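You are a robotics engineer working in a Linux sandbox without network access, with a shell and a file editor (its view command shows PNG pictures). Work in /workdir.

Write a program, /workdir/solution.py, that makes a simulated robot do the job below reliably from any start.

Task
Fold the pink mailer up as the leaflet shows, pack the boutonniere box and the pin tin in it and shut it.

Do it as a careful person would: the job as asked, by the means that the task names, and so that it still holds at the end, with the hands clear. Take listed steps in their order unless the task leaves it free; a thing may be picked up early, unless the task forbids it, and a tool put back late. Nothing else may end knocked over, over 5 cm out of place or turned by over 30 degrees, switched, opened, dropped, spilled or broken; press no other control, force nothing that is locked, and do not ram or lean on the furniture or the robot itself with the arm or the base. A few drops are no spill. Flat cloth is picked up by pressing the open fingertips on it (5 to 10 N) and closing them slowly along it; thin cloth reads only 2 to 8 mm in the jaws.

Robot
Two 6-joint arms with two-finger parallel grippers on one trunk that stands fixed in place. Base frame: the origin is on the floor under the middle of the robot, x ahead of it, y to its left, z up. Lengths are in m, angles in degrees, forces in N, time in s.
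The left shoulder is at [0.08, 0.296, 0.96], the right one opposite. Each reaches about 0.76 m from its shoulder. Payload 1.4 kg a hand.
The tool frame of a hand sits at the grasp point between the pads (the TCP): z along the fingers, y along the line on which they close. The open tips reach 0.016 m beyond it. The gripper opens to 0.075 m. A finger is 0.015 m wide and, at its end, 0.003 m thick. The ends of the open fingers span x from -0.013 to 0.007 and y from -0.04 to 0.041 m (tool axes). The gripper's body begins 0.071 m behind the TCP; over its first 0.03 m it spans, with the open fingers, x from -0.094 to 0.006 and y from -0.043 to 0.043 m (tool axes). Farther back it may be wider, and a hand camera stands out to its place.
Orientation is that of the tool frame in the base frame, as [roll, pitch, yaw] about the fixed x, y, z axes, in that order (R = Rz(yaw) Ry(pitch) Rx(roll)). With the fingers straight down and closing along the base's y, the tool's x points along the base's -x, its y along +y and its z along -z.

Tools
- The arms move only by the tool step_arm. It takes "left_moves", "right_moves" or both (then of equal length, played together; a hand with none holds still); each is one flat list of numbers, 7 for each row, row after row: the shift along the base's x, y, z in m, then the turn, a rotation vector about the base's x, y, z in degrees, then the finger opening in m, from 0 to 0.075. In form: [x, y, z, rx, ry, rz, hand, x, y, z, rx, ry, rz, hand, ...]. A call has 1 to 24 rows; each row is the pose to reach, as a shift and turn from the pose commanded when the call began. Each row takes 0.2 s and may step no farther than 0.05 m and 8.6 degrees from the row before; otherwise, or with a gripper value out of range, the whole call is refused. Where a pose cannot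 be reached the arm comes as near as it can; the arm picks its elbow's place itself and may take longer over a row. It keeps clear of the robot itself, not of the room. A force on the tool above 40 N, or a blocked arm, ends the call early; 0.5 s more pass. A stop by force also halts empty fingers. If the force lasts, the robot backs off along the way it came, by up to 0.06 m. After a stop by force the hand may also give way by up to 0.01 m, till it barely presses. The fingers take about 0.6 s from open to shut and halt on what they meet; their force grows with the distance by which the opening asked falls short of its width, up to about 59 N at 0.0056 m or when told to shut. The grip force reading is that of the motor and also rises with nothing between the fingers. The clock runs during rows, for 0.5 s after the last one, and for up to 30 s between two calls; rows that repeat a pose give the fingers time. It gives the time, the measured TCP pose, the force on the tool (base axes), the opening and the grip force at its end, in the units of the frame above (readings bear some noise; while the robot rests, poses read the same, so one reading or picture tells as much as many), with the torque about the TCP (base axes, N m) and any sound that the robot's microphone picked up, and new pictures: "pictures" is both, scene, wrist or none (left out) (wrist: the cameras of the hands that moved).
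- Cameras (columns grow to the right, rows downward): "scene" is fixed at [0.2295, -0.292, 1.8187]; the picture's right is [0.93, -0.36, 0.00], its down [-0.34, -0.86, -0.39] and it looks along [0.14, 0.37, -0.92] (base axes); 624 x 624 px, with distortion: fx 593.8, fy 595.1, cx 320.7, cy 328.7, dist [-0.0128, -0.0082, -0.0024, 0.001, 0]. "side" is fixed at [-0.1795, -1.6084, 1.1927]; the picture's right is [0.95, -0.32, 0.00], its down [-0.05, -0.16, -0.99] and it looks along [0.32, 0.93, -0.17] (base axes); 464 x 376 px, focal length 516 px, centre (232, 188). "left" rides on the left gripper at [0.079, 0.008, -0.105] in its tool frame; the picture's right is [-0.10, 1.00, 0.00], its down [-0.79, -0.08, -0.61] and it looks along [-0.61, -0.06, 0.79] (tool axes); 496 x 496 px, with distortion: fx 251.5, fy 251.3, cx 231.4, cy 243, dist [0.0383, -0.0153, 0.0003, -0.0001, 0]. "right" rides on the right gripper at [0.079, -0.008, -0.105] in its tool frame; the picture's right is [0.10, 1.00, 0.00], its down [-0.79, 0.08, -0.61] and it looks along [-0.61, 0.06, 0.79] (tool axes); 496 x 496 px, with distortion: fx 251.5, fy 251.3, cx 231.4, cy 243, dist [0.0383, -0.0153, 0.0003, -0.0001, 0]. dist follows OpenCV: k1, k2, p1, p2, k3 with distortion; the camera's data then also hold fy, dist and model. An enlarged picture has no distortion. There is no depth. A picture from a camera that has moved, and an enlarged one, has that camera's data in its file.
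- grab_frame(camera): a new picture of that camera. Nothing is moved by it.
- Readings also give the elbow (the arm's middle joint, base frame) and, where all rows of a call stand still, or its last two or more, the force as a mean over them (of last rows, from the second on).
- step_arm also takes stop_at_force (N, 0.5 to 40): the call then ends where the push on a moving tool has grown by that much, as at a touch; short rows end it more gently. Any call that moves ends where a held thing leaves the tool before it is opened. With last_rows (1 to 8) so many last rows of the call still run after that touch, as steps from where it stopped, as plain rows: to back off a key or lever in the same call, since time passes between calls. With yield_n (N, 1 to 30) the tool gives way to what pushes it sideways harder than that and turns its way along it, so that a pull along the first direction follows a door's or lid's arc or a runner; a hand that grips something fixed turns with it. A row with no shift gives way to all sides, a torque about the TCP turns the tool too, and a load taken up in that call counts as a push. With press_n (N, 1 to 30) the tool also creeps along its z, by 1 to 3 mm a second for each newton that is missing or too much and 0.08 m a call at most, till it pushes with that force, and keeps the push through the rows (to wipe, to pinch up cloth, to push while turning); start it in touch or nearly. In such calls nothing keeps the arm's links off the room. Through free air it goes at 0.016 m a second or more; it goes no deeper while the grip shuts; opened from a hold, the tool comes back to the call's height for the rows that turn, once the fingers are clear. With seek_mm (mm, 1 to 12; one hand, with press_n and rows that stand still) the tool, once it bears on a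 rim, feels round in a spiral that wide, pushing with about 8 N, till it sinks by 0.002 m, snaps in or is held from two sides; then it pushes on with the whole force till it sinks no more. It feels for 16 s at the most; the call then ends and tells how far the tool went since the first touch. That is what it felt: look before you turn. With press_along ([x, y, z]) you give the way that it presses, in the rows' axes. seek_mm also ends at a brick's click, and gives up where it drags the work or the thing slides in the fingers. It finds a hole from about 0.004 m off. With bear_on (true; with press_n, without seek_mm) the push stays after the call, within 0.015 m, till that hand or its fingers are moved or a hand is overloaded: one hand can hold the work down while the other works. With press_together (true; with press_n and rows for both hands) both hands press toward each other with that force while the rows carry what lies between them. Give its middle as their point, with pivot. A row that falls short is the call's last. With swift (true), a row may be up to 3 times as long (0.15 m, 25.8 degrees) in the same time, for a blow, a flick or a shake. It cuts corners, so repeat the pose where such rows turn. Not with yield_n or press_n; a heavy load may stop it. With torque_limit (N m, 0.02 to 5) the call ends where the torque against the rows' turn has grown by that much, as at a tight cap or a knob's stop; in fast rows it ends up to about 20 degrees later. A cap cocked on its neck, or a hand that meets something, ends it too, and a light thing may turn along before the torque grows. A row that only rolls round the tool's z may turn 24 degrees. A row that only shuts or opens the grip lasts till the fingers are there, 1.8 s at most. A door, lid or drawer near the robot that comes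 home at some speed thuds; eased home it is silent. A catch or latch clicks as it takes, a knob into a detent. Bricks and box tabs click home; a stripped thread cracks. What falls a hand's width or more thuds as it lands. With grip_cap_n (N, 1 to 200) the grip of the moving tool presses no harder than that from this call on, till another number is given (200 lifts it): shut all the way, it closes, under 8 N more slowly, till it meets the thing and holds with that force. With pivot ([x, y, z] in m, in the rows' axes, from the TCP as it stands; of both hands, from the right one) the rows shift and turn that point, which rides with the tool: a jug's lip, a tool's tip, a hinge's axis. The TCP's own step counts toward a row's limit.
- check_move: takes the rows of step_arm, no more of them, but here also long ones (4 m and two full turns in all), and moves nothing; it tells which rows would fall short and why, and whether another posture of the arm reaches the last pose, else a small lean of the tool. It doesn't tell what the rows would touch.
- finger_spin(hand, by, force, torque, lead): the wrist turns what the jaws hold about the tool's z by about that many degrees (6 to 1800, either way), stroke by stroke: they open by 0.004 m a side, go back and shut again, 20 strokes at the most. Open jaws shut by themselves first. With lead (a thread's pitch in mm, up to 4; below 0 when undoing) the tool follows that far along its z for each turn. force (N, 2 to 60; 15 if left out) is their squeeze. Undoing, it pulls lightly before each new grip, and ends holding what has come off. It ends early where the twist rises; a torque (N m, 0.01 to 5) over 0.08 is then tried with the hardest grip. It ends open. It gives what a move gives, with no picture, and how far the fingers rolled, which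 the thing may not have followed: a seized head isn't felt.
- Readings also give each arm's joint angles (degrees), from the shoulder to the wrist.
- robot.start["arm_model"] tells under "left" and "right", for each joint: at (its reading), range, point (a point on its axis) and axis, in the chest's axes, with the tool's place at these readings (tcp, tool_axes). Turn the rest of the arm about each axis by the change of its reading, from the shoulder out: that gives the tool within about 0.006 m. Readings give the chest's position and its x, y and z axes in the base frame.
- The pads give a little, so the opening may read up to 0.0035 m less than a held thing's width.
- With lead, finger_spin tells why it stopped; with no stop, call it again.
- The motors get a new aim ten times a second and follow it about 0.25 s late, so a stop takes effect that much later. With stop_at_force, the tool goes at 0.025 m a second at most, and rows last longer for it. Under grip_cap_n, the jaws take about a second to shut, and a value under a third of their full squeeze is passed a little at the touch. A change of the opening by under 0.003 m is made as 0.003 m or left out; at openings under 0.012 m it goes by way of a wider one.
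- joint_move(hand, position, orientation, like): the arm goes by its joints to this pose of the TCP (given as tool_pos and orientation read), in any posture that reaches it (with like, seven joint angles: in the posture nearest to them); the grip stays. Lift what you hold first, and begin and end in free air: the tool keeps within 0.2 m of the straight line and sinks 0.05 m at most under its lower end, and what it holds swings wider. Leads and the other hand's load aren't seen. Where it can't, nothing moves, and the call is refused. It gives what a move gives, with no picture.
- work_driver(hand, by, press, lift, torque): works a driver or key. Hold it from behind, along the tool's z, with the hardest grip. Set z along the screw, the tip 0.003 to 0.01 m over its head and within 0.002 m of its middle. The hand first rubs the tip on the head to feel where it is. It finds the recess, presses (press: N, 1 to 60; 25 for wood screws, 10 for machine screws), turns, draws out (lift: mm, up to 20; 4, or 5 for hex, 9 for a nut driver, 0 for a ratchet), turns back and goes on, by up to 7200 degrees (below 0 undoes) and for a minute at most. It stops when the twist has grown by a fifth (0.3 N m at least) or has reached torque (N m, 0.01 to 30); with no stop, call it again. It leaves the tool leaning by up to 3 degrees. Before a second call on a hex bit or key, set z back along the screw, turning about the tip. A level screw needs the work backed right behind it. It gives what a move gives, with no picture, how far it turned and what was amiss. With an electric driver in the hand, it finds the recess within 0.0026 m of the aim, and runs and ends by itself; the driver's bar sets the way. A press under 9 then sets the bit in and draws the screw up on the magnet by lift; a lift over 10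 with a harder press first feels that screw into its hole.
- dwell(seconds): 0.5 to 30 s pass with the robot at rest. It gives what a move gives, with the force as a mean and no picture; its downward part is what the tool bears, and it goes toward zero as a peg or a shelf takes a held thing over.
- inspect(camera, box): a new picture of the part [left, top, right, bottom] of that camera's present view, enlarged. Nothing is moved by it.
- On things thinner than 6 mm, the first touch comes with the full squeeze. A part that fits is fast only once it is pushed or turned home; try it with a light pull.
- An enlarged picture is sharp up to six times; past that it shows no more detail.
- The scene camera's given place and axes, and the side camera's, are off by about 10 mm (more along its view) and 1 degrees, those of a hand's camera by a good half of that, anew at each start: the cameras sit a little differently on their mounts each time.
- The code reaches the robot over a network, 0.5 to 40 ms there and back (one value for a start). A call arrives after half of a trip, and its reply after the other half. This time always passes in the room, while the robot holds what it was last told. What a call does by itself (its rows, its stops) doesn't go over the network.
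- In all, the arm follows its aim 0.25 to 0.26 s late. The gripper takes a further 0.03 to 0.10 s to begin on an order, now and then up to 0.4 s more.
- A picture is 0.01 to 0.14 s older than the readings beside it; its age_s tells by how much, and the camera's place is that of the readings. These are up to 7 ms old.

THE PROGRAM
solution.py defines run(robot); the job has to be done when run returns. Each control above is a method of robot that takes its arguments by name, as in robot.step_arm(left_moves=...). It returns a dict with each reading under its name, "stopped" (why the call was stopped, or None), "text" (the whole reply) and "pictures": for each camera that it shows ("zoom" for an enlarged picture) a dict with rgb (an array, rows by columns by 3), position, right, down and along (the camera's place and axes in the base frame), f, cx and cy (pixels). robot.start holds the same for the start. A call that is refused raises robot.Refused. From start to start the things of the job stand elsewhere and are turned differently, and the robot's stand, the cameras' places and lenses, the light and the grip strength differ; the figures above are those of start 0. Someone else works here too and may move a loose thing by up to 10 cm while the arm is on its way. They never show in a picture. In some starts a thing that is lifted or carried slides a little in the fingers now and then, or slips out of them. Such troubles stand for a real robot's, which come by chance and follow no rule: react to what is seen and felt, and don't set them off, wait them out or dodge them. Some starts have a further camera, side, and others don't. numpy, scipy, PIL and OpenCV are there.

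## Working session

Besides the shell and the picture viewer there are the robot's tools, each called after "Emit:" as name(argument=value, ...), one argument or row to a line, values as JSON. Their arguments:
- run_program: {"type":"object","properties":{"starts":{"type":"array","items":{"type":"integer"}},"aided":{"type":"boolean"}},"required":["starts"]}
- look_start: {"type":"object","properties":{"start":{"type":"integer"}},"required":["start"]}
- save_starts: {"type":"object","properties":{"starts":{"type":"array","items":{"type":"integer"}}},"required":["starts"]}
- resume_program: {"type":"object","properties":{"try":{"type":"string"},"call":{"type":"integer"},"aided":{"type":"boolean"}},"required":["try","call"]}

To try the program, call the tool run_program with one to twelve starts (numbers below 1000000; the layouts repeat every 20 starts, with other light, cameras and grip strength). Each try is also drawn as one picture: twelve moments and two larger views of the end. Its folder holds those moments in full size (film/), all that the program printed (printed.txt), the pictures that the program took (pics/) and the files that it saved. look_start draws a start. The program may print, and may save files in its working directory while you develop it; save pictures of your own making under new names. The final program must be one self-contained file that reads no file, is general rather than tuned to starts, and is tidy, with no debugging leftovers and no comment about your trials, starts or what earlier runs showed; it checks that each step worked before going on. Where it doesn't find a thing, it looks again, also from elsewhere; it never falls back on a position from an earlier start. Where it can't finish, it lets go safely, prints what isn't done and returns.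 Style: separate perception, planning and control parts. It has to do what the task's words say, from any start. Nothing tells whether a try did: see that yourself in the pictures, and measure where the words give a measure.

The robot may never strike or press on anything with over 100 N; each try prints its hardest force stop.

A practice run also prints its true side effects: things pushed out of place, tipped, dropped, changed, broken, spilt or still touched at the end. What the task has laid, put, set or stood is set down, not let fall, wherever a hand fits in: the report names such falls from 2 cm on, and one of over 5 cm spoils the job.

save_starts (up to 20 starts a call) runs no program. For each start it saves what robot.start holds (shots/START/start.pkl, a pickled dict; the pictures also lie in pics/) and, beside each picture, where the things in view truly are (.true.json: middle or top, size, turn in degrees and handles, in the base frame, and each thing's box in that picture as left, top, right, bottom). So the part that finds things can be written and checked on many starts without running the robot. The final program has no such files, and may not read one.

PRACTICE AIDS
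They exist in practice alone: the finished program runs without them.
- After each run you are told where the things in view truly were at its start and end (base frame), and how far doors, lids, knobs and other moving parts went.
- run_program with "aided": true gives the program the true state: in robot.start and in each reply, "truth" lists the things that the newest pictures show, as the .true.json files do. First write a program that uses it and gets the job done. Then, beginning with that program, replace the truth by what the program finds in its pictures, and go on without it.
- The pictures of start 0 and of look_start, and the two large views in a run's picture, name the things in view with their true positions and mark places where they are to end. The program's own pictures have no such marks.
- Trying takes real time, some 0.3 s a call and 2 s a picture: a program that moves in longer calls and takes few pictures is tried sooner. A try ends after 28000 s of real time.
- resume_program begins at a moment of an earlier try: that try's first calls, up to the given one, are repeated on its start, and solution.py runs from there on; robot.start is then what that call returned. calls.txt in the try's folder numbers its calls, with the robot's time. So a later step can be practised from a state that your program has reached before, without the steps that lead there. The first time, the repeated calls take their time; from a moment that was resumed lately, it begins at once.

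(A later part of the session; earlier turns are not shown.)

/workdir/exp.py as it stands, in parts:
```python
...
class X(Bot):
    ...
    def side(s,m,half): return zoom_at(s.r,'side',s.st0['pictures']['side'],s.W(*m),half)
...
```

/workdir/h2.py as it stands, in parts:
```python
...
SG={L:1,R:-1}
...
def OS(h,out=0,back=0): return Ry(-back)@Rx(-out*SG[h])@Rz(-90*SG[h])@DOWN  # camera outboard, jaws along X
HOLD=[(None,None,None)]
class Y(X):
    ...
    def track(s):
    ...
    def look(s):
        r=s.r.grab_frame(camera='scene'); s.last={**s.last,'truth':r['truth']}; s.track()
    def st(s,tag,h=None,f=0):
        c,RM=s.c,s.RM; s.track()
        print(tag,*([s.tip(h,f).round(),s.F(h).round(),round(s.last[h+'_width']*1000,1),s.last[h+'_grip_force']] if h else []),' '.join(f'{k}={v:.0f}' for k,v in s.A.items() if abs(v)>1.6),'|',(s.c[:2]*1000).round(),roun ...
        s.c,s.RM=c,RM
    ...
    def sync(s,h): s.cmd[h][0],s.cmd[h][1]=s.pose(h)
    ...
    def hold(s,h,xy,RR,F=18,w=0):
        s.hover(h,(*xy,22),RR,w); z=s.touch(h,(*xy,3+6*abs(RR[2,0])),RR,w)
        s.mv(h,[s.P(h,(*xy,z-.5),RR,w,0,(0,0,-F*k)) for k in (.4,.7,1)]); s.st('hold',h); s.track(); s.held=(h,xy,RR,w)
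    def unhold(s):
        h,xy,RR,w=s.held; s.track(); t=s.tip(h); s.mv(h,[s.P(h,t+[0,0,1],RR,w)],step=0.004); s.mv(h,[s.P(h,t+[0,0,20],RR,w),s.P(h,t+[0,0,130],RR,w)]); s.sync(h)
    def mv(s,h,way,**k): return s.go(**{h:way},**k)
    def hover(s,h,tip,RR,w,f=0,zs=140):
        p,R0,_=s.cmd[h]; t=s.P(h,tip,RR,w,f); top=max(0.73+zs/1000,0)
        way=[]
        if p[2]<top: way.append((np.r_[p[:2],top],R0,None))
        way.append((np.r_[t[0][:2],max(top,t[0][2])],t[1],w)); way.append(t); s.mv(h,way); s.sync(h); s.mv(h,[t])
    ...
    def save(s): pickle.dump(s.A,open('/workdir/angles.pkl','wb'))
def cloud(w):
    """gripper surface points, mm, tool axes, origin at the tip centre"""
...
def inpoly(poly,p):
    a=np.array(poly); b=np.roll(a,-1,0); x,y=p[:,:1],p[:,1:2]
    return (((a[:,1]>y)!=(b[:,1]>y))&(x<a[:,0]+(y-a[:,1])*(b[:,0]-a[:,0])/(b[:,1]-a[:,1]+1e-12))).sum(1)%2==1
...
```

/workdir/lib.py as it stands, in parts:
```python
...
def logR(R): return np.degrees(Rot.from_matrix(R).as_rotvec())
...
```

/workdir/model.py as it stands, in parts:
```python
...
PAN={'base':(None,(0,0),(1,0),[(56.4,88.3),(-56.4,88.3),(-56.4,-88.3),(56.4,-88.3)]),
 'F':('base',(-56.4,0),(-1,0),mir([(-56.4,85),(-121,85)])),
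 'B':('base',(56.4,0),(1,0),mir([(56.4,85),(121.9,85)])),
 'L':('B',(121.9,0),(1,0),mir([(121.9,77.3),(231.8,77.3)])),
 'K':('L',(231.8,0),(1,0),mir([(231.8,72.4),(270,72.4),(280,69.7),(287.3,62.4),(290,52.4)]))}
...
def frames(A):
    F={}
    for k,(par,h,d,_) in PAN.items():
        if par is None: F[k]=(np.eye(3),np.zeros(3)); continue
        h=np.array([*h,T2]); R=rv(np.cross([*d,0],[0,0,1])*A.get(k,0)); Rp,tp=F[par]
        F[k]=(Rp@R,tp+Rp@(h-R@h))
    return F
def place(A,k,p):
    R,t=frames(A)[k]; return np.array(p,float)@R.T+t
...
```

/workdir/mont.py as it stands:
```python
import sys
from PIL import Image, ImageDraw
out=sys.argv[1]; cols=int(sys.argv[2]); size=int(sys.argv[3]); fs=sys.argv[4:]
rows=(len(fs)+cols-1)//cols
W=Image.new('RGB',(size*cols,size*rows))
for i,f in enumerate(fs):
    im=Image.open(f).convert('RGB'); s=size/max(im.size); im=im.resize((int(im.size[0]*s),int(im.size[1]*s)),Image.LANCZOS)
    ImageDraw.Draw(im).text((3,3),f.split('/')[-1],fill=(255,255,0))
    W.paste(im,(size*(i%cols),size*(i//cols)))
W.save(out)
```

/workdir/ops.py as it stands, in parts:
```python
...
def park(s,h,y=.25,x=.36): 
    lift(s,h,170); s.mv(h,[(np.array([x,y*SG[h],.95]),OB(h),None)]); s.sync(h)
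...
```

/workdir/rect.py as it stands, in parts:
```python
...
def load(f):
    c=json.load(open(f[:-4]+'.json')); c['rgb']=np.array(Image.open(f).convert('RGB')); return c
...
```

View /workdir/runs/035_start3/film.png

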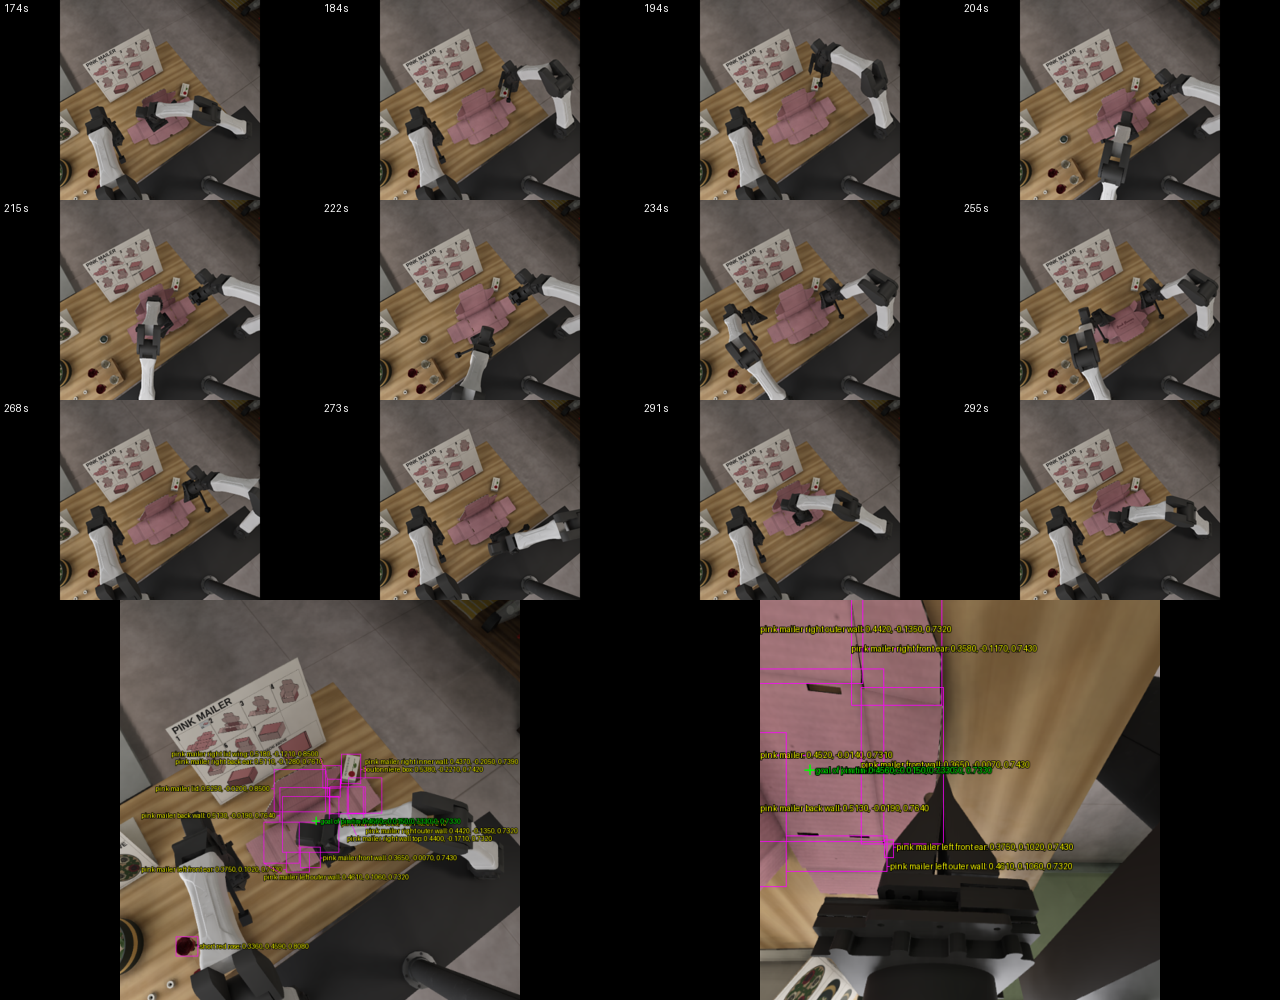

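```bash
cd /workdir; ls runs/035_start3/pics | tail -40; cat last.sh; tail -22 runs/035_start3/calls.txt | cut -c1-200
```

```text
194_scene.json
194_scene.png
195_scene.json
195_scene.png
207_left.json
207_left.png
208_left.json
208_left.png
209_left.json
209_left.png
210_left.json
210_left.png
211_left.json
211_left.png
212_left.json
212_left.png
213_zoom.json
213_zoom.png
216_left.json
216_left.png
217_left.json
217_left.png
225_scene.json
225_scene.png
228_right.json
228_right.png
229_right.json
229_right.png
230_right.json
230_right.png
231_right.json
231_right.png
234_right.json
234_right.png
235_zoom.json
235_zoom.png
#!/bin/bash
# usage: last.sh cols size [glob]  -> montage of newest run's pictures
d=$(ls -d /workdir/runs/* | tail -1); cd $d/pics; python3 /workdir/mont.py /workdir/v/a.png $1 $2 $(ls ${3:-*}.png | grep -v ^000)
175 245.2 s step_arm
176 246.1 s step_arm
177 246.2 s inspect
178 254.7 s dwell
179 255.4 s step_arm
180 260.6 s step_arm
181 262.7 s step_arm
182 264.6 s step_arm
183 267.0 s step_arm
184 268.3 s step_arm
185 272.1 s step_arm
186 272.9 s step_arm
187 272.9 s grab_frame
188 274.4 s step_arm
189 275.1 s step_arm
190 277.5 s step_arm
191 280.6 s step_arm
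192 283.5 s step_arm
193 285.4 s step_arm
194 290.9 s dwell
195 292.2 s step_arm
196 292.2 s inspect
```

```bash
cd /workdir; ./last.sh 4 380 '2[123][0-9]_[rz]*'; ls runs/035_start3/pics/2[123][0-9]_[rz]*.png
```

```text
runs/035_start3/pics/213_zoom.png
runs/035_start3/pics/228_right.png
runs/035_start3/pics/229_right.png
runs/035_start3/pics/230_right.png
runs/035_start3/pics/231_right.png
runs/035_start3/pics/234_right.png
runs/035_start3/pics/235_zoom.png
```

View /workdir/v/a.png

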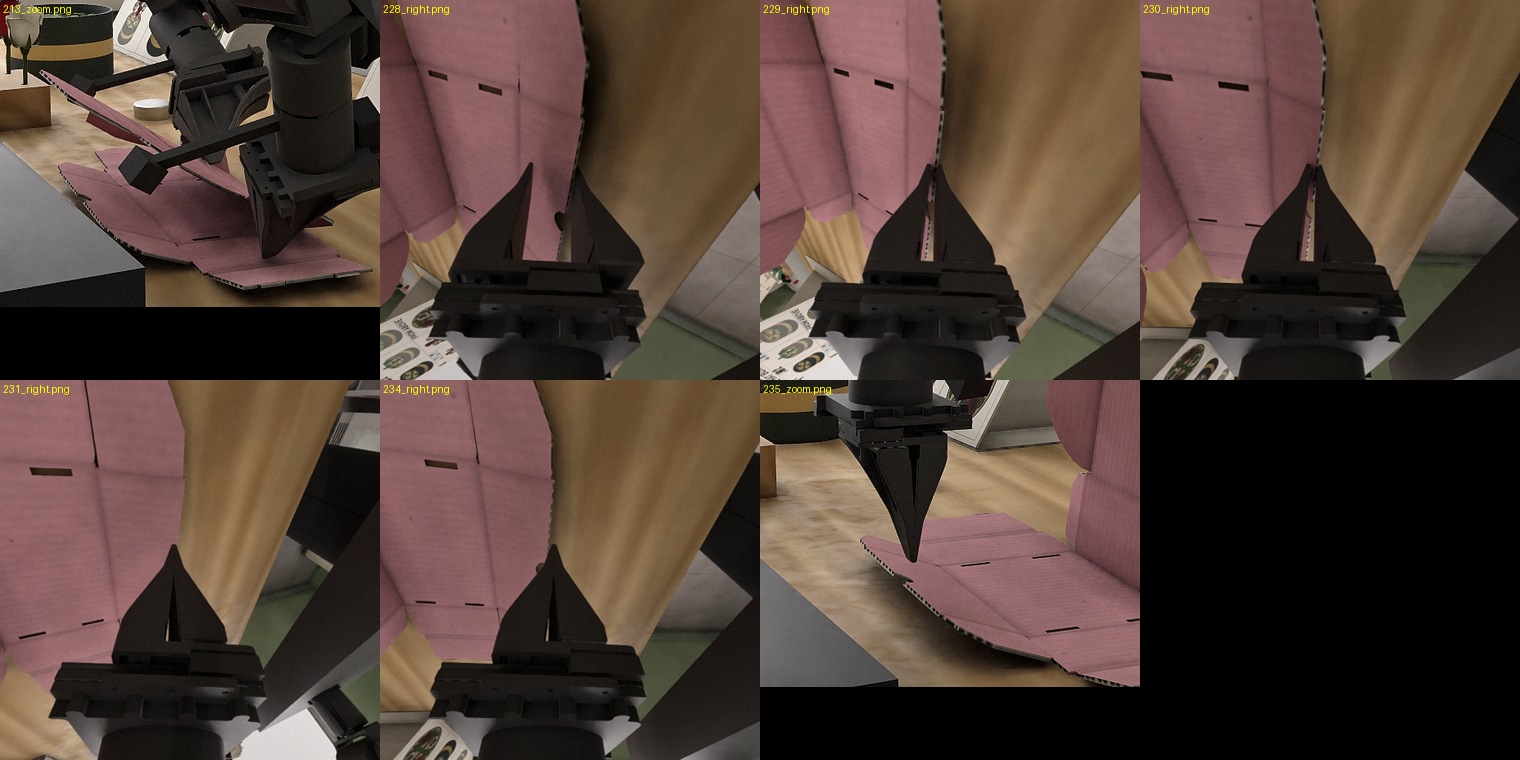

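```bash
cd /workdir; for r in 029 032 033 034; do echo == $r; cat runs/${r}_start3/printed.txt | cut -c1-170; ls runs/${r}_start3 | tr '\n' ' '; done
```

```text
== 029
hold [-12. -11.   4.] [-1.  0. 22.] 0.0 41.7 F=13 lW=19 rI=12 | [356. -21.] -5.1
under [163.  91.  13.] [ 3.  2. -1.] 0.0 39.1 F=13 lW=47 rI=12 | [356. -21.] -5.1
45 [137.  91.  64.] [ 5.  2. -4.] 0.0 39.5 F=13 lW=47 B=31 L=4 rI=12 | [357. -21.] -5.0
95 [62. 89. 98.] [3. 2. 0.] 0.0 39.5 F=13 lW=38 B=84 L=4 rI=12 | [357. -21.] -5.0
back [155.  84.  46.] [-4.  0.  1.] 0.0 39.5 F=13 lW=24 B=41 rI=12 | [357. -21.] -5.1
hold [  -1. -145.    4.] [ 0. -1. 17.] 0.0 41.5 F=13 lW=24 B=41 rI=12 | [356. -22.] -4.8
100 [57. 58. 83.] [ 5.  2. -1.] 0.0 39.0 F=13 lW=26 B=94 L=4 rI=12 rT=2 | [355. -23.] -5.0
130 [16. 55. 66.] [ 3.  1. -0.] 0.0 39.6 F=13 lW=26 B=126 L=3 rI=12 rT=2 | [355. -22.] -4.7
150 [ 1. 52. 54.] [3. 2. 5.] 0.0 39.1 lBE=-4 F=13 lW=26 B=139 L=6 rI=12 rBE=-5 rT=2 | [355. -22.] -4.8
160 [-3. 50. 48.] [5. 2. 9.] 0.0 39.8 lBE=-10 F=13 lW=26 B=142 L=10 rI=12 rBE=-10 rT=2 | [355. -22.] -4.8
rest [95. 51. 81.] [-3.  0.  1.] 0.0 39.2 lBE=-9 F=13 lW=26 B=85 rI=12 rBE=-9 rT=2 | [354. -22.] -4.4
calls.txt film film.png pics printed.txt solution.py == 032
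hold [  -2. -142.    3.] [ 0. -3. 22.] 0.0 40.6 lBE=-9 F=13 lW=26 B=79 rI=12 rBE=-9 | [391. -10.] -6.0
under [-113.   25.    5.] [-1.  2.  1.] 50.1 0.2 lBE=-9 F=13 lW=26 B=79 rI=12 rBE=-9 | [391. -10.] -6.0
35 [-108.   25.   18.] [-5.  1. -2.] 50.1 1.4 lBE=-9 F=25 lW=26 B=79 rI=12 rBE=-9 | [392.  -9.] -6.6
60 [-105.   24.   31.] [-4.  2. -1.] 50.4 2.2 lBE=-9 F=32 lW=26 B=79 rI=12 rBE=-9 rO=3 | [405. -11.] -10.8
100 [-99.  17.  39.] [-5.  2. -0.] 50.1 1.3 lBE=-9 F=43 lW=26 B=79 rI=12 rBE=-9 rO=3 | [432. -18.] -20.3
130 [-107.   15.   27.] [-8.  3.  3.] 50.4 1.7 lBE=-9 F=33 lW=26 B=79 rI=12 rBE=-9 | [457. -31.] -29.7
140 [-111.   15.   19.] [-8.  2.  2.] 50.1 1.2 lBE=-9 F=25 lW=26 B=79 rI=12 rBE=-9 | [463. -35.] -32.5
145 [-112.   14.   15.] [-8.  3.  4.] 50.4 1.9 lBE=-9 F=21 lW=26 B=79 rI=12 rBE=-9 | [466. -37.] -33.8
rest [-159.  -33.   35.] [0. 1. 0.] 50.1 0.1 lBE=-9 F=20 lW=26 B=79 rI=12 rBE=-9 | [466. -38.] -34.0
calls.txt film film.png pics printed.txt solution.py == 033
hold [ 20. -65.   2.] [-2. -2. 26.] 0.0 41.8 lBE=-9 F=13 lW=26 B=79 rI=12 rBE=-9 | [390. -10.] -6.0
[-115.83362435   65.00669579    6.        ] 9.686535907486508
NOTE stopped in row 9 (left hand): the force on the tool passed its limit at 42 N (the readings are from after the stop); the commanded pose is now the measured one
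under [-131.   66.    5.] [-5.  2. 12.] 35.1 0.1 lBE=-9 F=13 lW=26 B=78 rI=12 rBE=-9 | [392.  -9.] -5.8
35 [-114.   66.   25.] [-1.  1. -2.] 35.1 1.0 lBE=-9 F=23 lW=26 B=78 rI=12 rBE=-9 | [393.  -8.] -6.7
60 [-105.   53.   45.] [ 0. -1. -0.] 35.1 0.0 lBE=-9 F=17 lW=26 B=78 rI=12 rBE=-9 | [404.  -6.] -13.4
100 [-38.  63.  49.] [-2. -0. -0.] 35.1 0.1 lBE=-9 F=17 lW=26 B=78 rI=12 rBE=-9 | [404.  -6.] -13.4
130 [-4. 62. 35.] [-2.  1.  1.] 35.1 0.0 lBE=-9 F=17 lW=26 B=78 rI=12 rBE=-9 | [404.  -6.] -13.4
140 [ 2. 63. 25.] [-3.  1.  0.] 35.1 0.1 lBE=-9 F=17 lW=26 B=78 rI=12 rBE=-9 | [404.  -6.] -13.4
145 [ 4. 64. 20.] [-1.  0.  1.] 35.1 0.0 lBE=-9 F=17 lW=26 B=78 rI=12 rBE=-9 | [404.  -6.] -13.4
rest [-82.  65.  38.] [ 1. -0. -1.] 35.1 0.1 lBE=-9 F=17 lW=26 B=78 rI=12 rBE=-9 | [404.  -6.] -13.4
calls.txt film film.png pics printed.txt solution.py == 034
F up [-55.  52.   4.] [-2. -0. 14.] 60.0 8.7 lBE=-9 F=45 lW=26 B=70 rI=12 rBE=-9 | [392. -11.] -5.8
dn lBE=-9 F=20 lW=26 B=70 rI=12 rBE=-9 | [392. -11.] -5.8
hold [ 18. -67.   2.] [-1. -1. 22.] 0.0 40.5 lBE=-9 F=20 lW=26 B=70 rI=12 rBE=-9 | [393. -11.] -5.8
[-112.19229707   63.74659362   10.        ] 13.764312183766151
under [-113.   62.    9.] [-1.  1.  0.] 36.6 0.1 lBE=-9 F=20 lW=26 B=70 rI=12 rBE=-9 | [393. -11.] -5.8
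35 [-110.   63.   22.] [-1.  0. -2.] 36.6 0.3 lBE=-9 F=27 lW=26 B=70 rI=12 rBE=-9 | [393. -11.] -5.8
60 [-99.  64.  38.] [-0. -0. -2.] 33.9 1.4 lBE=-9 F=43 lW=26 B=70 rI=12 rBE=-9 | [395. -10.] -7.2
100 [-90.  50.  37.] [-8.  3.  3.] 34.2 2.0 lBE=-9 F=54 lW=26 B=71 rI=12 rBE=-9 | [415.  -8.] -19.2
MOVED lBE=-9 F=54 lW=26 B=71 rI=12 rBE=-9 | [415.  -8.] -19.2
calls.txt film film.png pics printed.txt solution.py 
```

```bash
cd /workdir
cat > clear.py <<'E'
from h2 import *
def sdf(P,w):
    """P: points in tool axes, mm, origin tip centre"""
    x,y,d=P[:,0],np.abs(P[:,1]),-P[:,2]
    def box(*c):
        c=np.array(c); return np.where(c.max(0)>0,np.linalg.norm(np.maximum(c,0),axis=0),c.max(0))
    fl=np.interp(d,[0,40,58],[6,46,94]); th=np.interp(d,[0,28,70],[2,7,25])
    sl=np.where(d<40,.707,np.where(d<58,.35,1)); y1=y-w/2
    fin=box(x-6,(-x-fl)*sl,-y1,(y1-th)*.95,-d,d-82)
    return np.min([fin,box(x-6,-94-x,y-42,80-d,d-105),box(np.hypot(x+44,y)-32,105-d,d-260),box(-44-x,x-70,y-8,138-d,d-152),box(65-x,x-105,y-20,118-d,d-152)],0)
PTS={}
for k,v in PAN.items():
    poly=np.array(v[3]); E=[]
    for a,b in zip(poly,np.roll(poly,-1,0)): E+=list(np.linspace(a,b,int(np.linalg.norm(b-a)/1.5)+2))
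    g=np.mgrid[poly[:,0].min():poly[:,0].max():3,poly[:,1].min():poly[:,1].max():3].reshape(2,-1).T
    p=np.vstack([E,g[inpoly(poly,g)]]); PTS[k]=np.vstack([np.c_[p,np.full(len(p),z)] for z in (0,3)])
def gaps(A,tip,RR,w=0,f=0,lim=12):
    Fr=frames(A); c=np.array(tip,float)-RR@[0,f*w/2,0]; out={}
    for k,(Rk,t) in Fr.items():
        P=(PTS[k]@Rk.T+t-c)@RR; s=sdf(P,w); i=s.argmin()
        if s[i]<lim: out[k]=f'{s[i]:.0f}@d{-P[i,2]:.0f}'
    C=cloud(w)@RR.T+c
    if C[:,2].min()<lim: out['tab']=f'{C[:,2].min():.0f}'
    return out
def handgap(a,b):
    (t1,R1,w1),(t2,R2,w2)=a,b
    return min(sdf((cloud(w1)@R1.T+t1-np.array(t2))@R2,w2).min(),sdf((cloud(w2)@R2.T+t2-np.array(t1))@R1,w1).min())
def board(tip,RR,w,xc=410):
    C=cloud(w)@RR.T+tip+[xc,0,730]; return np.linalg.norm(np.maximum(np.c_[C[:,0]-150,np.abs(C[:,2]-860)-30],0),axis=1).min()
ST=pickle.load(open('/workdir/shots/3/start.pkl','rb')); KK={h:Kin(ST,h) for h in (L,R)}
def ik(h,tip,RR,xc=410,yc=0):
    K=KK[h]; p=(np.array(tip)+[xc,yc,730])/1000-RR@[0,0,.016]; q,e=K.ik(p,RR)
    return f"m{np.minimum(q-K.lim[:,0],K.lim[:,1]-q).min():.0f}"+(f' FAIL{e*1000:.0f}' if e>1e-3 else '')
def rep(tag,A,h,tip,RR,w=0,f=0,other=None):
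    c=np.array(tip,float)-RR@[0,f*w/2,0]
    print(tag,np.round(tip).astype(int),ik(h,c,RR),f'bd{board(c,RR,w):.0f}',*( [f'hand{handgap((c,RR,w),other):.0f}'] if other else []),' '.join(f'{k}:{v}' for k,v in gaps(A,tip,RR,w,f).items()))
E
cat > t.py <<'E'
from clear import *
A=dict(B=82,F=20,lW=26,lBE=-16,rBE=-16)
for hp,hr in (((28,-25,3),OS(R,25,5)),((30,-30,3),OS(R,30,5)),((30,-35,3),OS(R,20,0))):
  rep('hold',A,R,hp,hr); H=(np.array(hp),hr,0)
  for a,t in ((20,28),(60,28),(90,28),(120,28),(150,28)):
    A2={**A,'F':a}; RR=OS(L,20,t)
    p=place(A2,'F',[-56.4-50,30,-2]) if a>=60 else place(A2,'F',[-121,30,0])+RR[:,2]*14
    rep(a,A2,L,p,RR,0 if a>=60 else 30,0 if a>=60 else int(-np.sign(RR[0,1])),H)
E
python3 t.py
```

```text
hold [ 28 -25   3] m63 bd235 base:-0@d1 B:10@d71 L:2@d80 rW:7@d104 tab:0
20 [-111   25   11] m37 bd44 hand74 F:-0@d9 tab:8
60 [-84  30  43] m39 bd68 hand64 F:-2@d10
90 [-60  30  52] m43 bd94 hand42 F:-0@d0
120 [-34  30  47] m47 bd114 hand18 F:0@d-0
150 [-15  30  30] m50 bd123 hand-2 F:0@d-0
hold [ 30 -30   3] m62 bd237 base:-1@d2 B:6@d75 L:-1@d82 rW:-0@d84 tab:-0
20 [-111   25   11] m37 bd44 hand78 F:-0@d9 tab:8
60 [-84  30  43] m39 bd68 hand69 F:-2@d10
90 [-60  30  52] m43 bd94 hand47 F:-0@d0
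120 [-34  30  47] m47 bd114 hand23 F:0@d-0
150 [-15  30  30] m50 bd123 hand1 F:0@d-0
hold [ 30 -35   3] m55 bd249 base:-1@d2 B:9@d70 L:-5@d86 rW:1@d105 tab:1
20 [-111   25   11] m37 bd44 hand85 F:-0@d9 tab:8
60 [-84  30  43] m39 bd68 hand77 F:-2@d10
90 [-60  30  52] m43 bd94 hand55 F:-0@d0
120 [-34  30  47] m47 bd114 hand30 F:0@d-0
150 [-15  30  30] m50 bd123 hand8 F:0@d-0
```

```bash
cd /workdir; cat >> ops.py <<'E'
def follow(s,h,fn,vals,key=None,lim=32,gain=.85,every=2,off=None,**k):
    """fn(v)->(tip,RR,w,f); steps through vals taking out the lag"""
    off=np.zeros(3) if off is None else off
    for i,v in enumerate(vals):
        p,RR,w,f=fn(v); p=np.array(p,float); show=i%every==every-1 or i==len(vals)-1
        s.mv(h,[s.P(h,p+off,RR,w,f)],step=.008,ang=5,pictures='wrist' if show else None,**k); e=p-s.tip(h,f)
        off=off+gain*e; off*=min(1,lim/np.linalg.norm(off))
        if show:
            c,RM=s.c,s.RM; s.track(); d=(s.c-c)*1000; y=logR(s.RM@RM.T)[2]; s.c,s.RM=c,RM
            print(f"{v:.0f}:",*[f'{q}={s.A.get(q,0):.0f}' for q in (key or [])],'e',e.round().astype(int),'off',off.round().astype(int),*([f'mv{d[:2].round()} {y:.0f}'] if max(np.abs(d).max(),abs(y))>1.5 else []))
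            if np.linalg.norm(d)>15: print('MOVED'); s.save(); raise SystemExit
    return off
def foldF(s,h,y,top=150,t=10):
    RR=OS(h,20,28); f=int(-np.sign(RR[0,1])); ax=RR[:,2]; a0=s.A['F']
    e=(place({'F':a0},'F',[-121,y,0])[2]-9)/-ax[2]; r=64.6-e*np.cos(np.radians(20))
    def fn(a):
        w=np.interp(a,[30,70],[.036,.022])
        if a<62: return place({'F':a},'F',[-121,y,0])+ax*e,RR,w,f
        return place({'F':a},'F',[-56.4-r,y+ax[1]*e,0]),RR,w,f
    p=fn(a0)[0]; s.hover(h,p+[-15,0,20],RR,.036,f); s.mv(h,[s.P(h,p+[-15,0,0],RR,.036,f),s.P(h,p+[-2,0,0],RR,.036,f)],step=.005)
    off=follow(s,h,fn,[a0]+list(np.arange(a0+5,60,6))+list(np.linspace(65,top,10)),['F','lFE'])
    s.last=s.r.dwell(seconds=t); s.mv(h,HOLD,pictures='wrist'); s.st('held',h,f)
    s.mv(h,[s.P(h,fn(a)[0]+off*(a-70)/(top-70),*fn(a)[1:]) for a in np.arange(top-10,65,-10)]+[s.P(h,fn(65)[0]+[-20,0,40],RR,.022,f)],step=.01,pictures='wrist'); s.st('rest'); s.sync(h)
E
python3 - <<'E'
import pickle; A=pickle.load(open('/workdir/angles.pkl','rb')); print(A); A.update(B=89,F=20); pickle.dump(A,open('/workdir/angles.pkl','wb'))
E
cat > solution.py <<'E'
import sys,os; sys.path.insert(0,'/workdir')
from ops import *
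def run(robot):
    b=Y(robot); b.look(); b.st('start')
    b.hover(R,(10,-60,60),OS(R,25,5),0,zs=150)
    b.hold(R,(28,-35),OS(R,25,5),F=26)
    foldF(b,L,35,148,30)
    park(b,L); b.unhold(); park(b,R); b.look(); b.st('end'); b.save()
E
```

```text
{'lT': -0.0, 'lI': -0.0, 'lO': 0.1, 'lFE': 0.0, 'lBE': -16.2, 'F': 20.7, 'lW': 25.7, 'B': 81.5, 'L': 0.4, 'rI': 11.7, 'K': 0.2, 'rW': 0.0, 'rBE': -16.2, 'rFE': 1.1, 'rO': 0.1, 'rT': 0.9}
```

Emit:
resume_program(
  try="035_start3",
  call=187,
  aided=true,
)

```text
start 3: the program ran to its end; ended at 348 s after 40 calls; force stops 0; side effects: none; picture: runs/036_start3/film.png
truly, at the start (base frame, m): pink mailer middle [0.357, -0.023, 0.731], turned -95.0 degrees; boutonniere box middle [0.467, -0.245, 0.742], turned 132.0 degrees; pink mailer inside top [0.361, -0.023, 0.733], turned -95.0 degrees; pin tin middle [0.489, 0.353, 0.739], turned 49.0 degrees; pink mailer left wall top middle [0.371, 0.134, 0.731], turned to 0.0 degrees (shut 90.0, open 0.0); pink mailer left inner wall middle [0.374, 0.169, 0.731], turned to 0.0 degrees (shut 90.0, open 0.0); pink mailer left outer wall middle [0.368, 0.098, 0.731], turned to -0.0 degrees (shut 90.0, open 0.0); pink mailer left front ear middle [0.279, 0.095, 0.731], turned to -0.0 degrees (shut 90.0, open 0.0); pink mailer left back ear middle [0.454, 0.079, 0.731], turned to 0.0 degrees (shut 90.0, open 0.0); short cream rose middle [0.336, 0.383, 0.808], turned -90.0 degrees; short cream rose middle [0.246, 0.383, 0.808], turned -90.0 degrees; pink mailer front wall middle [0.269, -0.015, 0.731], turned to 0.0 degrees (shut 90.0, open 0.0); pink mailer left lid wing middle [0.542, 0.062, 0.731], turned to 0.0 degrees (shut 90.0, open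 0.0); pink mailer back wall middle [0.446, -0.031, 0.731], turned to -0.0 degrees (shut 90.0, open 0.0); short red rose middle [0.336, 0.459, 0.808], turned -90.0 degrees; pink mailer lid middle [0.533, -0.038, 0.731], turned to -0.0 degrees (shut 90.0, open 0.0)
truly, at the end (base frame, m): pink mailer middle [0.391, -0.01, 0.731], turned -94.0 degrees; boutonniere box middle [0.538, -0.221, 0.742], turned 134.0 degrees; pink mailer inside top [0.395, -0.011, 0.733], turned -94.0 degrees; pin tin middle [0.489, 0.353, 0.739], turned 49.0 degrees; short cream rose middle [0.336, 0.383, 0.808], turned -90.0 degrees; pink mailer right lid wing middle [0.466, -0.117, 0.849], turned to 0.0 degrees (shut 90.0, open 0.0); pink mailer right inner wall middle [0.377, -0.201, 0.739], turned to 11.7 degrees (shut 90.0, open 0.0); pink mailer left lid wing middle [0.471, 0.083, 0.851], turned to 25.6 degrees (shut 90.0, open 0.0); short cream rose middle [0.246, 0.383, 0.808], turned -90.0 degrees; pink mailer right wall top middle [0.379, -0.167, 0.732], turned to 0.9 degrees (shut 90.0, open 0.0); pink mailer right front ear middle [0.32, -0.115, 0.762], turned to 0.5 degrees (shut 90.0, open 0.0); pink mailer right back ear middle [0.453, -0.124, 0.76], turned to -16.1 degrees (shut 90.0, open 0.0); pink mailer left inner wall middle [0.406, 0.181, 0.732], turned to -0.0 degrees (shut 90.0, open 0.0); short red rose middle [0.336, 0.459, 0.808], turned -90.0 degrees; pink mailer right outer wall middle [0.382, -0.131, 0.732], turned to 0.0 degrees (shut 90.0, open 0.0); pink mailer left front ear middle [0.336, 0.104, 0.762], turned to 0.0 degrees (shut 90.0, open 0.0)
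truly, parts that move: pink mailer left wall top turns from 90 (shut) to 0 (open) degrees: 0 at the start, 0 to 0 on the way, -0 at the end; pink mailer left inner wall turns from 90 (shut) to 0 (open) degrees: 0 at the start, 0 to 0 on the way, -0 at the end; pink mailer left outer wall turns from 90 (shut) to 0 (open) degrees: -0 at the start, -0 to 0.3 on the way, 0.2 at the end; pink mailer left front ear turns from 90 (shut) to 0 (open) degrees: -0 at the start, -0 to -0 on the way, 0 at the end; pink mailer left back ear turns from 90 (shut) to 0 (open) degrees: 0 at the start, -33.9 to 0 on the way, -16.2 at the end; pink mailer front wall turns from 90 (shut) to 0 (open) degrees: 0 at the start, 0 to 129.3 on the way, 76.6 at the end; pink mailer left lid wing turns from 90 (shut) to 0 (open) degrees: 0 at the start, 0 to 25.7 on the way, 25.6 at the end; pink mailer back wall turns from 90 (shut) to 0 (open) degrees: -0 at the start, -0 to 149.5 on the way, 77.4 at the end
start lBE=-16 F=20 lW=26 B=89 rI=12 rBE=-16 | [389. -10.] -4.5
hold [ 23. -41.   2.] [-2. -0. 25.] 0.0 41.5 lBE=-16 F=20 lW=26 B=78 rI=12 rBE=-16 | [390. -10.] -4.1
25: F=21 lFE=0 e [ 1 -2  1] off [ 1 -3  0]
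37: F=32 lFE=0 e [ 2 -2  2] off [ 5 -6  3]
49: F=43 lFE=0 e [ 3 -2  2] off [11 -9  7]
65: F=61 lFE=0 e [ 1 -1  1] off [ 15 -11  10]
83: F=80 lFE=0 e [ 0  0 -1] off [ 17 -11   8]
102: F=102 lFE=0 e [-1  0  0] off [ 15 -11   8]
120: F=121 lFE=0 e [0 0 0] off [ 14 -11   7]
NOTE left hand out of reach, approached as far as the arm can: row 1 (row 1: the arm would meet the other arm; short by 0.004 m and 0.0 degrees)
139: F=129 lFE=0 e [ 8  1 -5] off [22 -8  2]
NOTE left hand out of reach, approached as far as the arm can: row 1 (row 1: the arm would meet the other arm; short by 0.007 m and 1.0 degrees)
148: F=129 lFE=0 e [ 13   1 -12] off [31 -6 -7]
held [-28.  28.  41.] [-7.  2.  5.] 21.6 0.1 lBE=-16 F=129 lW=26 B=77 rI=12 rBE=-16 | [391. -10.] -4.1
NOTE left hand out of reach, approached as far as the arm can: row 1 (row 1: the arm would meet the other arm; short by 0.008 m and 1.0 degrees)
rest lBE=-16 F=129 lW=26 B=77 rI=12 rBE=-16 | [391. -10.] -4.1
NOTE left hand out of reach, approached as far as the arm can: row 4 (row 4: the arm would meet the other arm; short by 0.017 m and 0.0 degrees)
end lBE=-16 F=77 lW=26 B=77 rI=12 rBE=-16 | [391. -10.] -4.2
```

```bash
cd /workdir
cat > search.py <<'E'
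from clear import *
import itertools
def ORI(h,back,out,spin): return Ry(-back)@Rx(-out*SG[h])@Rz(-spin*SG[h])@DOWN
def pts(A,skip=(),near=None):
    Fr=frames(A); P=np.vstack([PTS[k][::3]@Rk.T+t for k,(Rk,t) in Fr.items() if k not in skip])
    return P if near is None else P[np.linalg.norm(P-near,axis=1)<280]
def tipfor(p,n,RR,w=0):
    """tip centre such that the tip's corner touches p; n = face normal toward the finger"""
    return p+n*(6*abs(RR[:,0]@n)+2*abs(RR[:,1]@n))
if __name__=='__main__':
  import sys
  ear=sys.argv[1]; other=float(sys.argv[2]); sx=-1 if ear=='lFE' else 1
  H=(np.array([0,-60,3.]),OS(R,25,0),0); G=list(itertools.product(range(-30,41,10),range(10,61,10),range(-45,151,15)))
  EPS=[0,30,60,90,120,140,160]; S=[]
  for e in EPS:
    A=dict(F=85,B=85,lW=26,rBE=-10,rFE=-10,lI=0); A['lFE']=A['lBE']=other; A[ear]=e; Fr=frames(A)
    p=place(A,ear,[sx*(56.4+20),85+44,0]); n=-Fr[ear][0][:,2]; P=pts(A,[ear,'lO','base'],p); Q=PTS[ear]@Fr[ear][0].T+Fr[ear][1]; s=[]
    for g in G:
        RR=ORI(L,*g); t=tipfor(p,n,RR); q=(Q-t)@RR; m=-q[:,2]>10
        c=min(15,(sdf(q[m],0)*60/np.minimum(60,-q[m,2])).min()) if m.any() else 15
        if c>-3: c=min(c,sdf((P-t)@RR,0).min(),(cloud(0)@RR.T+t)[:,2].min()-3,board(t,RR,0)-15)
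        if c>-3: c=min(c,handgap((t,RR,0),H)-40)
        if c>-3:
            r=ik(L,t,RR); c=min(c,-20 if 'F' in r else float(r[1:])-8)
        s.append(c)
    S.append(np.array(s)); print(e,max(s))
  Rs=Rot.from_matrix([ORI(L,*g) for g in G]).as_quat(); D=np.degrees(2*np.arccos(np.clip(np.abs(Rs@Rs.T),0,1)))
  cost=lambda s: np.maximum(10-s,0)**2
  C=cost(S[0]); bp=[]
  for s in S[1:]:
    M=C[:,None]+D**2/60; bp.append(M.argmin(0)); C=M.min(0)+cost(s)
  i=C.argmin(); path=[i]
  for b in bp[::-1]: i=b[i]; path.append(i)
  for e,i,s in zip(EPS,path[::-1],S): print(e,G[i],round(s[i],1))
E
(python3 search.py lFE -10 > a1.txt; python3 search.py lFE 92 > a2.txt) & (python3 search.py lBE -10 > a3.txt; python3 search.py lBE 92 > a4.txt); wait; for i in 1 2 3 4; do tail -7 a$i.txt | tr '\n' ';'; echo; done
```

```text
0 (40, 60, -45) 9.2;30 (40, 60, -45) 11.3;60 (40, 60, -45) 12.3;90 (40, 60, -45) 12.8;120 (40, 60, -45) 12.6;140 (40, 60, -45) 12.0;160 (20, 60, -30) 6.3;
0 (30, 50, -45) 15.0;30 (30, 50, -45) 15.0;60 (30, 50, -45) 15.0;90 (30, 50, -45) 14.7;120 (30, 50, -45) 9.4;140 (30, 50, -45) 10.5;160 (20, 60, -30) 5.4;
0 (-20, 60, 30) 11.7;30 (-10, 60, 15) 15.0;60 (0, 60, 0) 15.0;90 (10, 60, -15) 15.0;120 (30, 60, -30) 10.0;140 (40, 60, -45) 8.7;160 (30, 40, -45) -3.4;
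0 (-20, 60, 30) 11.7;30 (-10, 60, 15) 15.0;60 (0, 60, 0) 15.0;90 (10, 60, -15) 14.8;120 (30, 60, -30) 10.0;140 (40, 60, -45) 9.2;160 (30, 40, -45) -3.4;
```

```bash
cd /workdir; cat > t.py <<'E'
from search import *
def show(ear,other,path,H,z=20):
  sx=-1 if ear=='lFE' else 1; print(ear,other)
  for e,g in path:
    A=dict(F=85,B=85,lW=26,rBE=-10,rFE=-10,lI=0); A['lFE']=A['lBE']=other; A[ear]=e; Fr=frames(A); RR=ORI(L,*g)
    t=tipfor(place(A,ear,[sx*(56.4+z),85+44,0]),-Fr[ear][0][:,2],RR); rep(f'{e} {g}',A,L,t,RR,other=H)
H=(np.array([0,-60,3.]),OS(R,25,0),0)
show('lFE',-10,[(e,(30,50,-45)) for e in (0,30,90,120,140,155)],H)
show('lFE',92,[(e,(30,50,-45)) for e in (0,90,140,155)],H)
show('lBE',-10,[(-15,(-20,50,30)),(0,(-20,50,30)),(60,(-20,50,30)),(90,(0,50,60)),(120,(5,40,90)),(140,(5,40,90)),(155,(10,40,90)),(155,(10,40,105)),(155,(20,40,90))],H)
show('lBE',92,[(120,(5,40,90)),(140,(5,40,90)),(155,(10,40,90)),(155,(20,40,90))],H)
E
python3 t.py
```

```text
lFE -10
0 (30, 50, -45) [-66 129  21] m29 bd46 hand148 lFE:-1@d6
30 (30, 50, -45) [-41 126  23] m35 bd70 hand139 lFE:0@d2
90 (30, 50, -45) [-14  90  25] m41 bd97 hand106 lFE:1@d1
120 (30, 50, -45) [-17  69  25] m41 bd95 hand90 lFE:1@d1
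140 (30, 50, -45) [-24  56  24] m40 bd87 hand82 lFE:0@d0
155 (30, 50, -45) [-33  48  24] m38 bd79 hand79 F:2@d43 lFE:0@d2
lFE 92
0 (30, 50, -45) [-66 129  21] m29 bd46 hand148 lFE:-1@d6
90 (30, 50, -45) [-14  90  25] m41 bd97 hand106 lFE:1@d1
140 (30, 50, -45) [-24  56  24] m40 bd87 hand82 lFE:0@d0 lBE:10@d21
155 (30, 50, -45) [-33  48  24] m38 bd79 hand79 F:2@d43 lFE:0@d2
lBE -10
-15 (-20, 50, 30) [ 77 125  20] m11 bd259 hand149 lBE:-1@d12
0 (-20, 50, 30) [ 66 129  21] m16 bd248 hand148 lBE:0@d0
60 (-20, 50, 30) [ 22 110  25] m34 bd204 hand121 lBE:0@d-0
90 (0, 50, 60) [14 90 25] m40 bd208 hand38 L:4@d58 lBE:0@d1 lW:-12@d93
120 (5, 40, 90) [17 68 25] m53 bd224 hand18 lBE:-1@d17 lW:-9@d95
140 (5, 40, 90) [26 55 24] m54 bd233 hand12 L:4@d79 lBE:-0@d11 lW:-12@d92
155 (10, 40, 90) [36 47 23] m56 bd231 hand10 L:1@d80 lBE:0@d2 lW:-12@d93
155 (10, 40, 105) [36 47 23] m43 bd210 hand12 L:5@d78 lBE:0@d-0 lW:-9@d93
155 (20, 40, 90) [36 47 23] m54 bd200 hand10 lBE:0@d-0 lW:-4@d86
lBE 92
120 (5, 40, 90) [17 68 25] m53 bd224 hand18 lBE:-1@d17 lW:-9@d95
140 (5, 40, 90) [26 55 24] m54 bd233 hand12 L:4@d79 lBE:-0@d11 lW:-12@d92
155 (10, 40, 90) [36 47 23] m56 bd231 hand10 L:1@d80 lBE:0@d2 lW:-12@d93
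155 (20, 40, 90) [36 47 23] m54 bd200 hand10 lFE:12@d71 lBE:0@d-0 lW:-4@d86
```

```bash
cd /workdir; sed -i 's/def ORI(h,back,out,spin): return Ry(-back)@/def ORI(h,back,out,spin): return Rz(back*SG[h])@/; s/range(-30,41,10),range(10,61,10),range(-45,151,15)/range(-45,76,15),range(20,71,10),range(-105,106,15)/; s/EPS=\[0,30,60,90,120,140,160\]/EPS=[-10,30,60,90,120,140,157]/' search.py
(python3 search.py lFE -10 > a1.txt; python3 search.py lFE 92 > a2.txt) & (python3 search.py lBE -10 > a3.txt; python3 search.py lBE 92 > a4.txt); wait; for i in 1 2 3 4; do tail -7 a$i.txt | tr '\n' ';'; echo; done
```

```text
-10 (30, 60, 0) 13.0;30 (30, 60, 0) 15.0;60 (30, 60, 0) 15.0;90 (30, 60, 0) 15.0;120 (30, 60, 0) 15.0;140 (30, 60, 0) 8.5;157 (15, 70, 0) 6.3;
-10 (30, 60, 0) 13.0;30 (30, 60, 0) 15.0;60 (30, 60, 0) 15.0;90 (30, 60, 0) 15.0;120 (30, 60, 0) 12.2;140 (30, 60, 0) 8.5;157 (15, 70, 0) 6.3;
-10 (-15, 60, 30) 3.0;30 (0, 60, 30) 15.0;60 (0, 60, 15) 15.0;90 (15, 60, 15) 13.0;120 (30, 70, 15) 10.5;140 (30, 70, 0) 9.1;157 (30, 70, 0) 4.5;
-10 (-15, 60, 30) 3.0;30 (0, 60, 30) 15.0;60 (0, 60, 15) 15.0;90 (0, 70, 0) 10.3;120 (15, 70, 0) 9.8;140 (30, 70, 0) 7.5;157 (30, 70, 0) 4.5;
```

```bash
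cd /workdir; cat >> clear.py <<'E'
def rack(tip,RR,w,yc=-10):
    C=cloud(w)@RR.T+tip+[410,yc,730]; return np.linalg.norm(np.maximum(np.c_[345-C[:,1],C[:,2]-885],0),axis=1).min()
E
sed -i 's/board(t,RR,0)-15)/board(t,RR,0)-15,rack(t,RR,0)-30)/' search.py
(python3 search.py lFE -10 > a1.txt; python3 search.py lFE 92 > a2.txt) & (python3 search.py lBE -10 > a3.txt; python3 search.py lBE 92 > a4.txt); wait; for i in 1 2 3 4; do tail -7 a$i.txt | tr '\n' ';'; echo; done
cat > t.py <<'E'
from search import *
def show(ear,other,path,H,z=20):
  sx=-1 if ear=='lFE' else 1; print(ear,other)
  for e,g in path:
    A=dict(F=85,B=85,lW=26,rBE=-10,rFE=-10,lI=0); A['lFE']=A['lBE']=other; A[ear]=e; Fr=frames(A); RR=ORI(L,*g)
    t=tipfor(place(A,ear,[sx*(56.4+z),85+44,0]),-Fr[ear][0][:,2],RR); rep(f'{e} {g} rk{rack(t,RR,0):.0f}',A,L,t,RR,other=H)
H=(np.array([0,-50,3.]),OS(R,25,0),0)
show('lBE',-10,[(-15,(-30,50,30)),(0,(-25,50,30)),(45,(0,50,15)),(90,(10,60,0)),(120,(20,62,0)),(140,(30,65,0)),(155,(32,65,0))],H)
show('lFE',92,[(-15,(45,55,0)),(0,(40,55,0)),(45,(25,55,0)),(90,(20,60,0)),(120,(15,62,0)),(140,(10,62,0)),(155,(5,62,0))],H)
E
python3 t.py
```

```text
-10 (45, 40, -15) 9.4;30 (45, 40, -15) 15.0;60 (45, 40, -15) 15.0;90 (30, 50, -15) 15.0;120 (30, 50, -15) 15.0;140 (30, 60, 0) 8.5;157 (15, 70, 0) 6.3;
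-10 (45, 40, -15) 9.4;30 (45, 40, -15) 15.0;60 (45, 40, -15) 15.0;90 (30, 50, -15) 15.0;120 (30, 50, -15) 12.9;140 (30, 60, 0) 8.5;157 (15, 70, 0) 6.3;
-10 (-15, 50, 45) 2.8;30 (-15, 50, 30) 15.0;60 (-15, 60, 15) 9.6;90 (0, 60, 0) 9.7;120 (15, 70, 0) 9.8;140 (30, 70, 0) 9.1;157 (30, 70, 0) 4.5;
-10 (-15, 50, 45) 2.8;30 (-15, 50, 30) 15.0;60 (-15, 60, 15) 9.6;90 (0, 60, 0) 9.7;120 (15, 70, 0) 9.8;140 (30, 70, 0) 7.5;157 (30, 70, 0) 4.5;
lBE -10
-15 (-30, 50, 30) rk49 [ 76 126  20] m0 FAIL39 bd307 hand115 lBE:0@d3
0 (-25, 50, 30) rk46 [ 65 129  21] m1 bd283 hand110 lBE:1@d2
45 (0, 50, 15) rk35 [ 31 120  24] m38 bd185 hand118 lBE:1@d1
90 (10, 60, 0) rk33 [14 89 25] m32 bd147 hand97 lBE:1@d-1
120 (20, 62, 0) rk53 [19 66 25] m39 bd132 hand80 lBE:1@d-1 lW:11@d74
140 (30, 65, 0) rk67 [27 54 24] m30 bd126 hand73 lBE:1@d-1 lW:11@d74
155 (32, 65, 0) rk76 [35 47 23] m29 bd132 hand71 B:6@d25 lBE:0@d-0 lW:4@d78
lFE 92
-15 (45, 55, 0) rk31 [-77 126  20] m11 bd16 hand141 lFE:-2@d6
0 (40, 55, 0) rk19 [-65 129  21] m17 bd28 hand139 lFE:-1@d4
45 (25, 55, 0) rk14 [-30 119  24] m36 bd77 hand123 lFE:1@d-1
90 (20, 60, 0) rk33 [-14  89  25] m38 bd100 hand99 lFE:1@d-1
120 (15, 62, 0) rk50 [-17  68  25] m35 bd107 hand84 lFE:1@d0 lBE:6@d14
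140 (10, 62, 0) rk63 [-25  56  24] m34 bd109 hand76 lFE:1@d-1 lBE:1@d30 lW:3@d79
155 (5, 62, 0) rk72 [-33  48  24] m31 bd111 hand72 lFE:0@d0 lBE:-3@d42 lW:-6@d87
```

```bash
cd /workdir; python3 - <<'E'
s=open('ops.py').read()
s=s.replace("RR=OS(h,20,28); f=int(-np.sign(RR[0,1])); ax=RR[:,2]; a0=s.A['F']\n    e=(place({'F':a0},'F',[-121,y,0])[2]-9)/-ax[2]; r=64.6-e*np.cos(np.radians(20))","RR=OS(h,28,28); f=int(-np.sign(RR[0,1])); ax=RR[:,2]; a0=s.A['F']\n    e=(place({'F':a0},'F',[-121,y,0])[2]-10)/-ax[2]; r=64.6-e*np.cos(np.radians(28))")
s=s.replace("list(np.linspace(65,top,10)),['F','lFE'])","list(np.linspace(65,top,10)),['F','lFE'],every=4)")
s+='''
def ORI(h,yaw,out,spin): return Rz(yaw*SG[h])@Rx(-out*SG[h])@Rz(-spin*SG[h])@DOWN
EARP={'F':([-15,60,120,160],[(42,42,-12),(38,46,-12),(28,54,-8),(18,63,0)]),'B':([-15,30,90,120,160],[(-12,48,35),(-8,50,25),(8,60,0),(20,63,0),(33,66,0)])}
def foldE(s,h,wall,top=157,t=10,z=20,r=44):
    k=h[0]+wall+'E'; sx=-1 if wall=='F' else 1; a0=s.A.get(k,0); A=dict(s.A); xs,gs=EARP[wall]
    def fn(a):
        A[k]=a; A[wall]=np.interp(a,[0,40,90,150],[s.A[wall],87,87,80]); RR=ORI(h,*[np.interp(a,xs,g) for g in zip(*gs)]); n=-frames(A)[k][0][:,2]
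        return place(A,k,[sx*(56.4+z),SG[h]*(85+r),0])+n*(6*abs(RR[:,0]@n)+2*abs(RR[:,1]@n)),RR,0,0
    p,RR=fn(a0)[:2]; q=p+[sx*14,0,0]; s.hover(h,q-RR[:,2]*50,RR,0,zs=130); s.mv(h,[s.P(h,q,RR,0)],step=.01)
    off=follow(s,h,fn,[a0]+list(np.linspace(a0+10,top,13)),[k,wall],every=3)
    s.last=s.r.dwell(seconds=t); s.mv(h,HOLD,pictures='wrist'); s.st('held',h)
    way=[s.P(h,fn(a)[0]+off*max(0,a-100)/(top-100),*fn(a)[1:]) for a in np.arange(top-10,70,-10)]
    p,RR=fn(72)[:2]; s.mv(h,way+[s.P(h,p-RR[:,2]*20+[0,0,60],RR,0)],step=.012); s.sync(h); s.look(); s.st('rest')
'''
open('ops.py','w').write(s)
import pickle; A=pickle.load(open('/workdir/angles.pkl','rb')); A.update(B=89,F=20); pickle.dump(A,open('/workdir/angles.pkl','wb'))
E
cat > solution.py <<'E'
import sys,os; sys.path.insert(0,'/workdir')
from ops import *
def run(robot):
    b=Y(robot); b.look()
    b.hover(R,(10,-60,60),OS(R,30,8),0,zs=150)
    b.hold(R,(26,-38),OS(R,30,8),F=26)
    foldF(b,L,60,150,30)
    park(b,L); b.unhold(); b.look(); b.st('end'); b.save()
    b.hold(R,(0,-45),OS(R,25,0),F=24)
    foldE(b,L,'F'); foldE(b,L,'B'); b.side((0,0,40),80)
    park(b,L); b.unhold(); park(b,R); b.look(); b.st('end'); b.save()
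E
```

```text
(no output)
```

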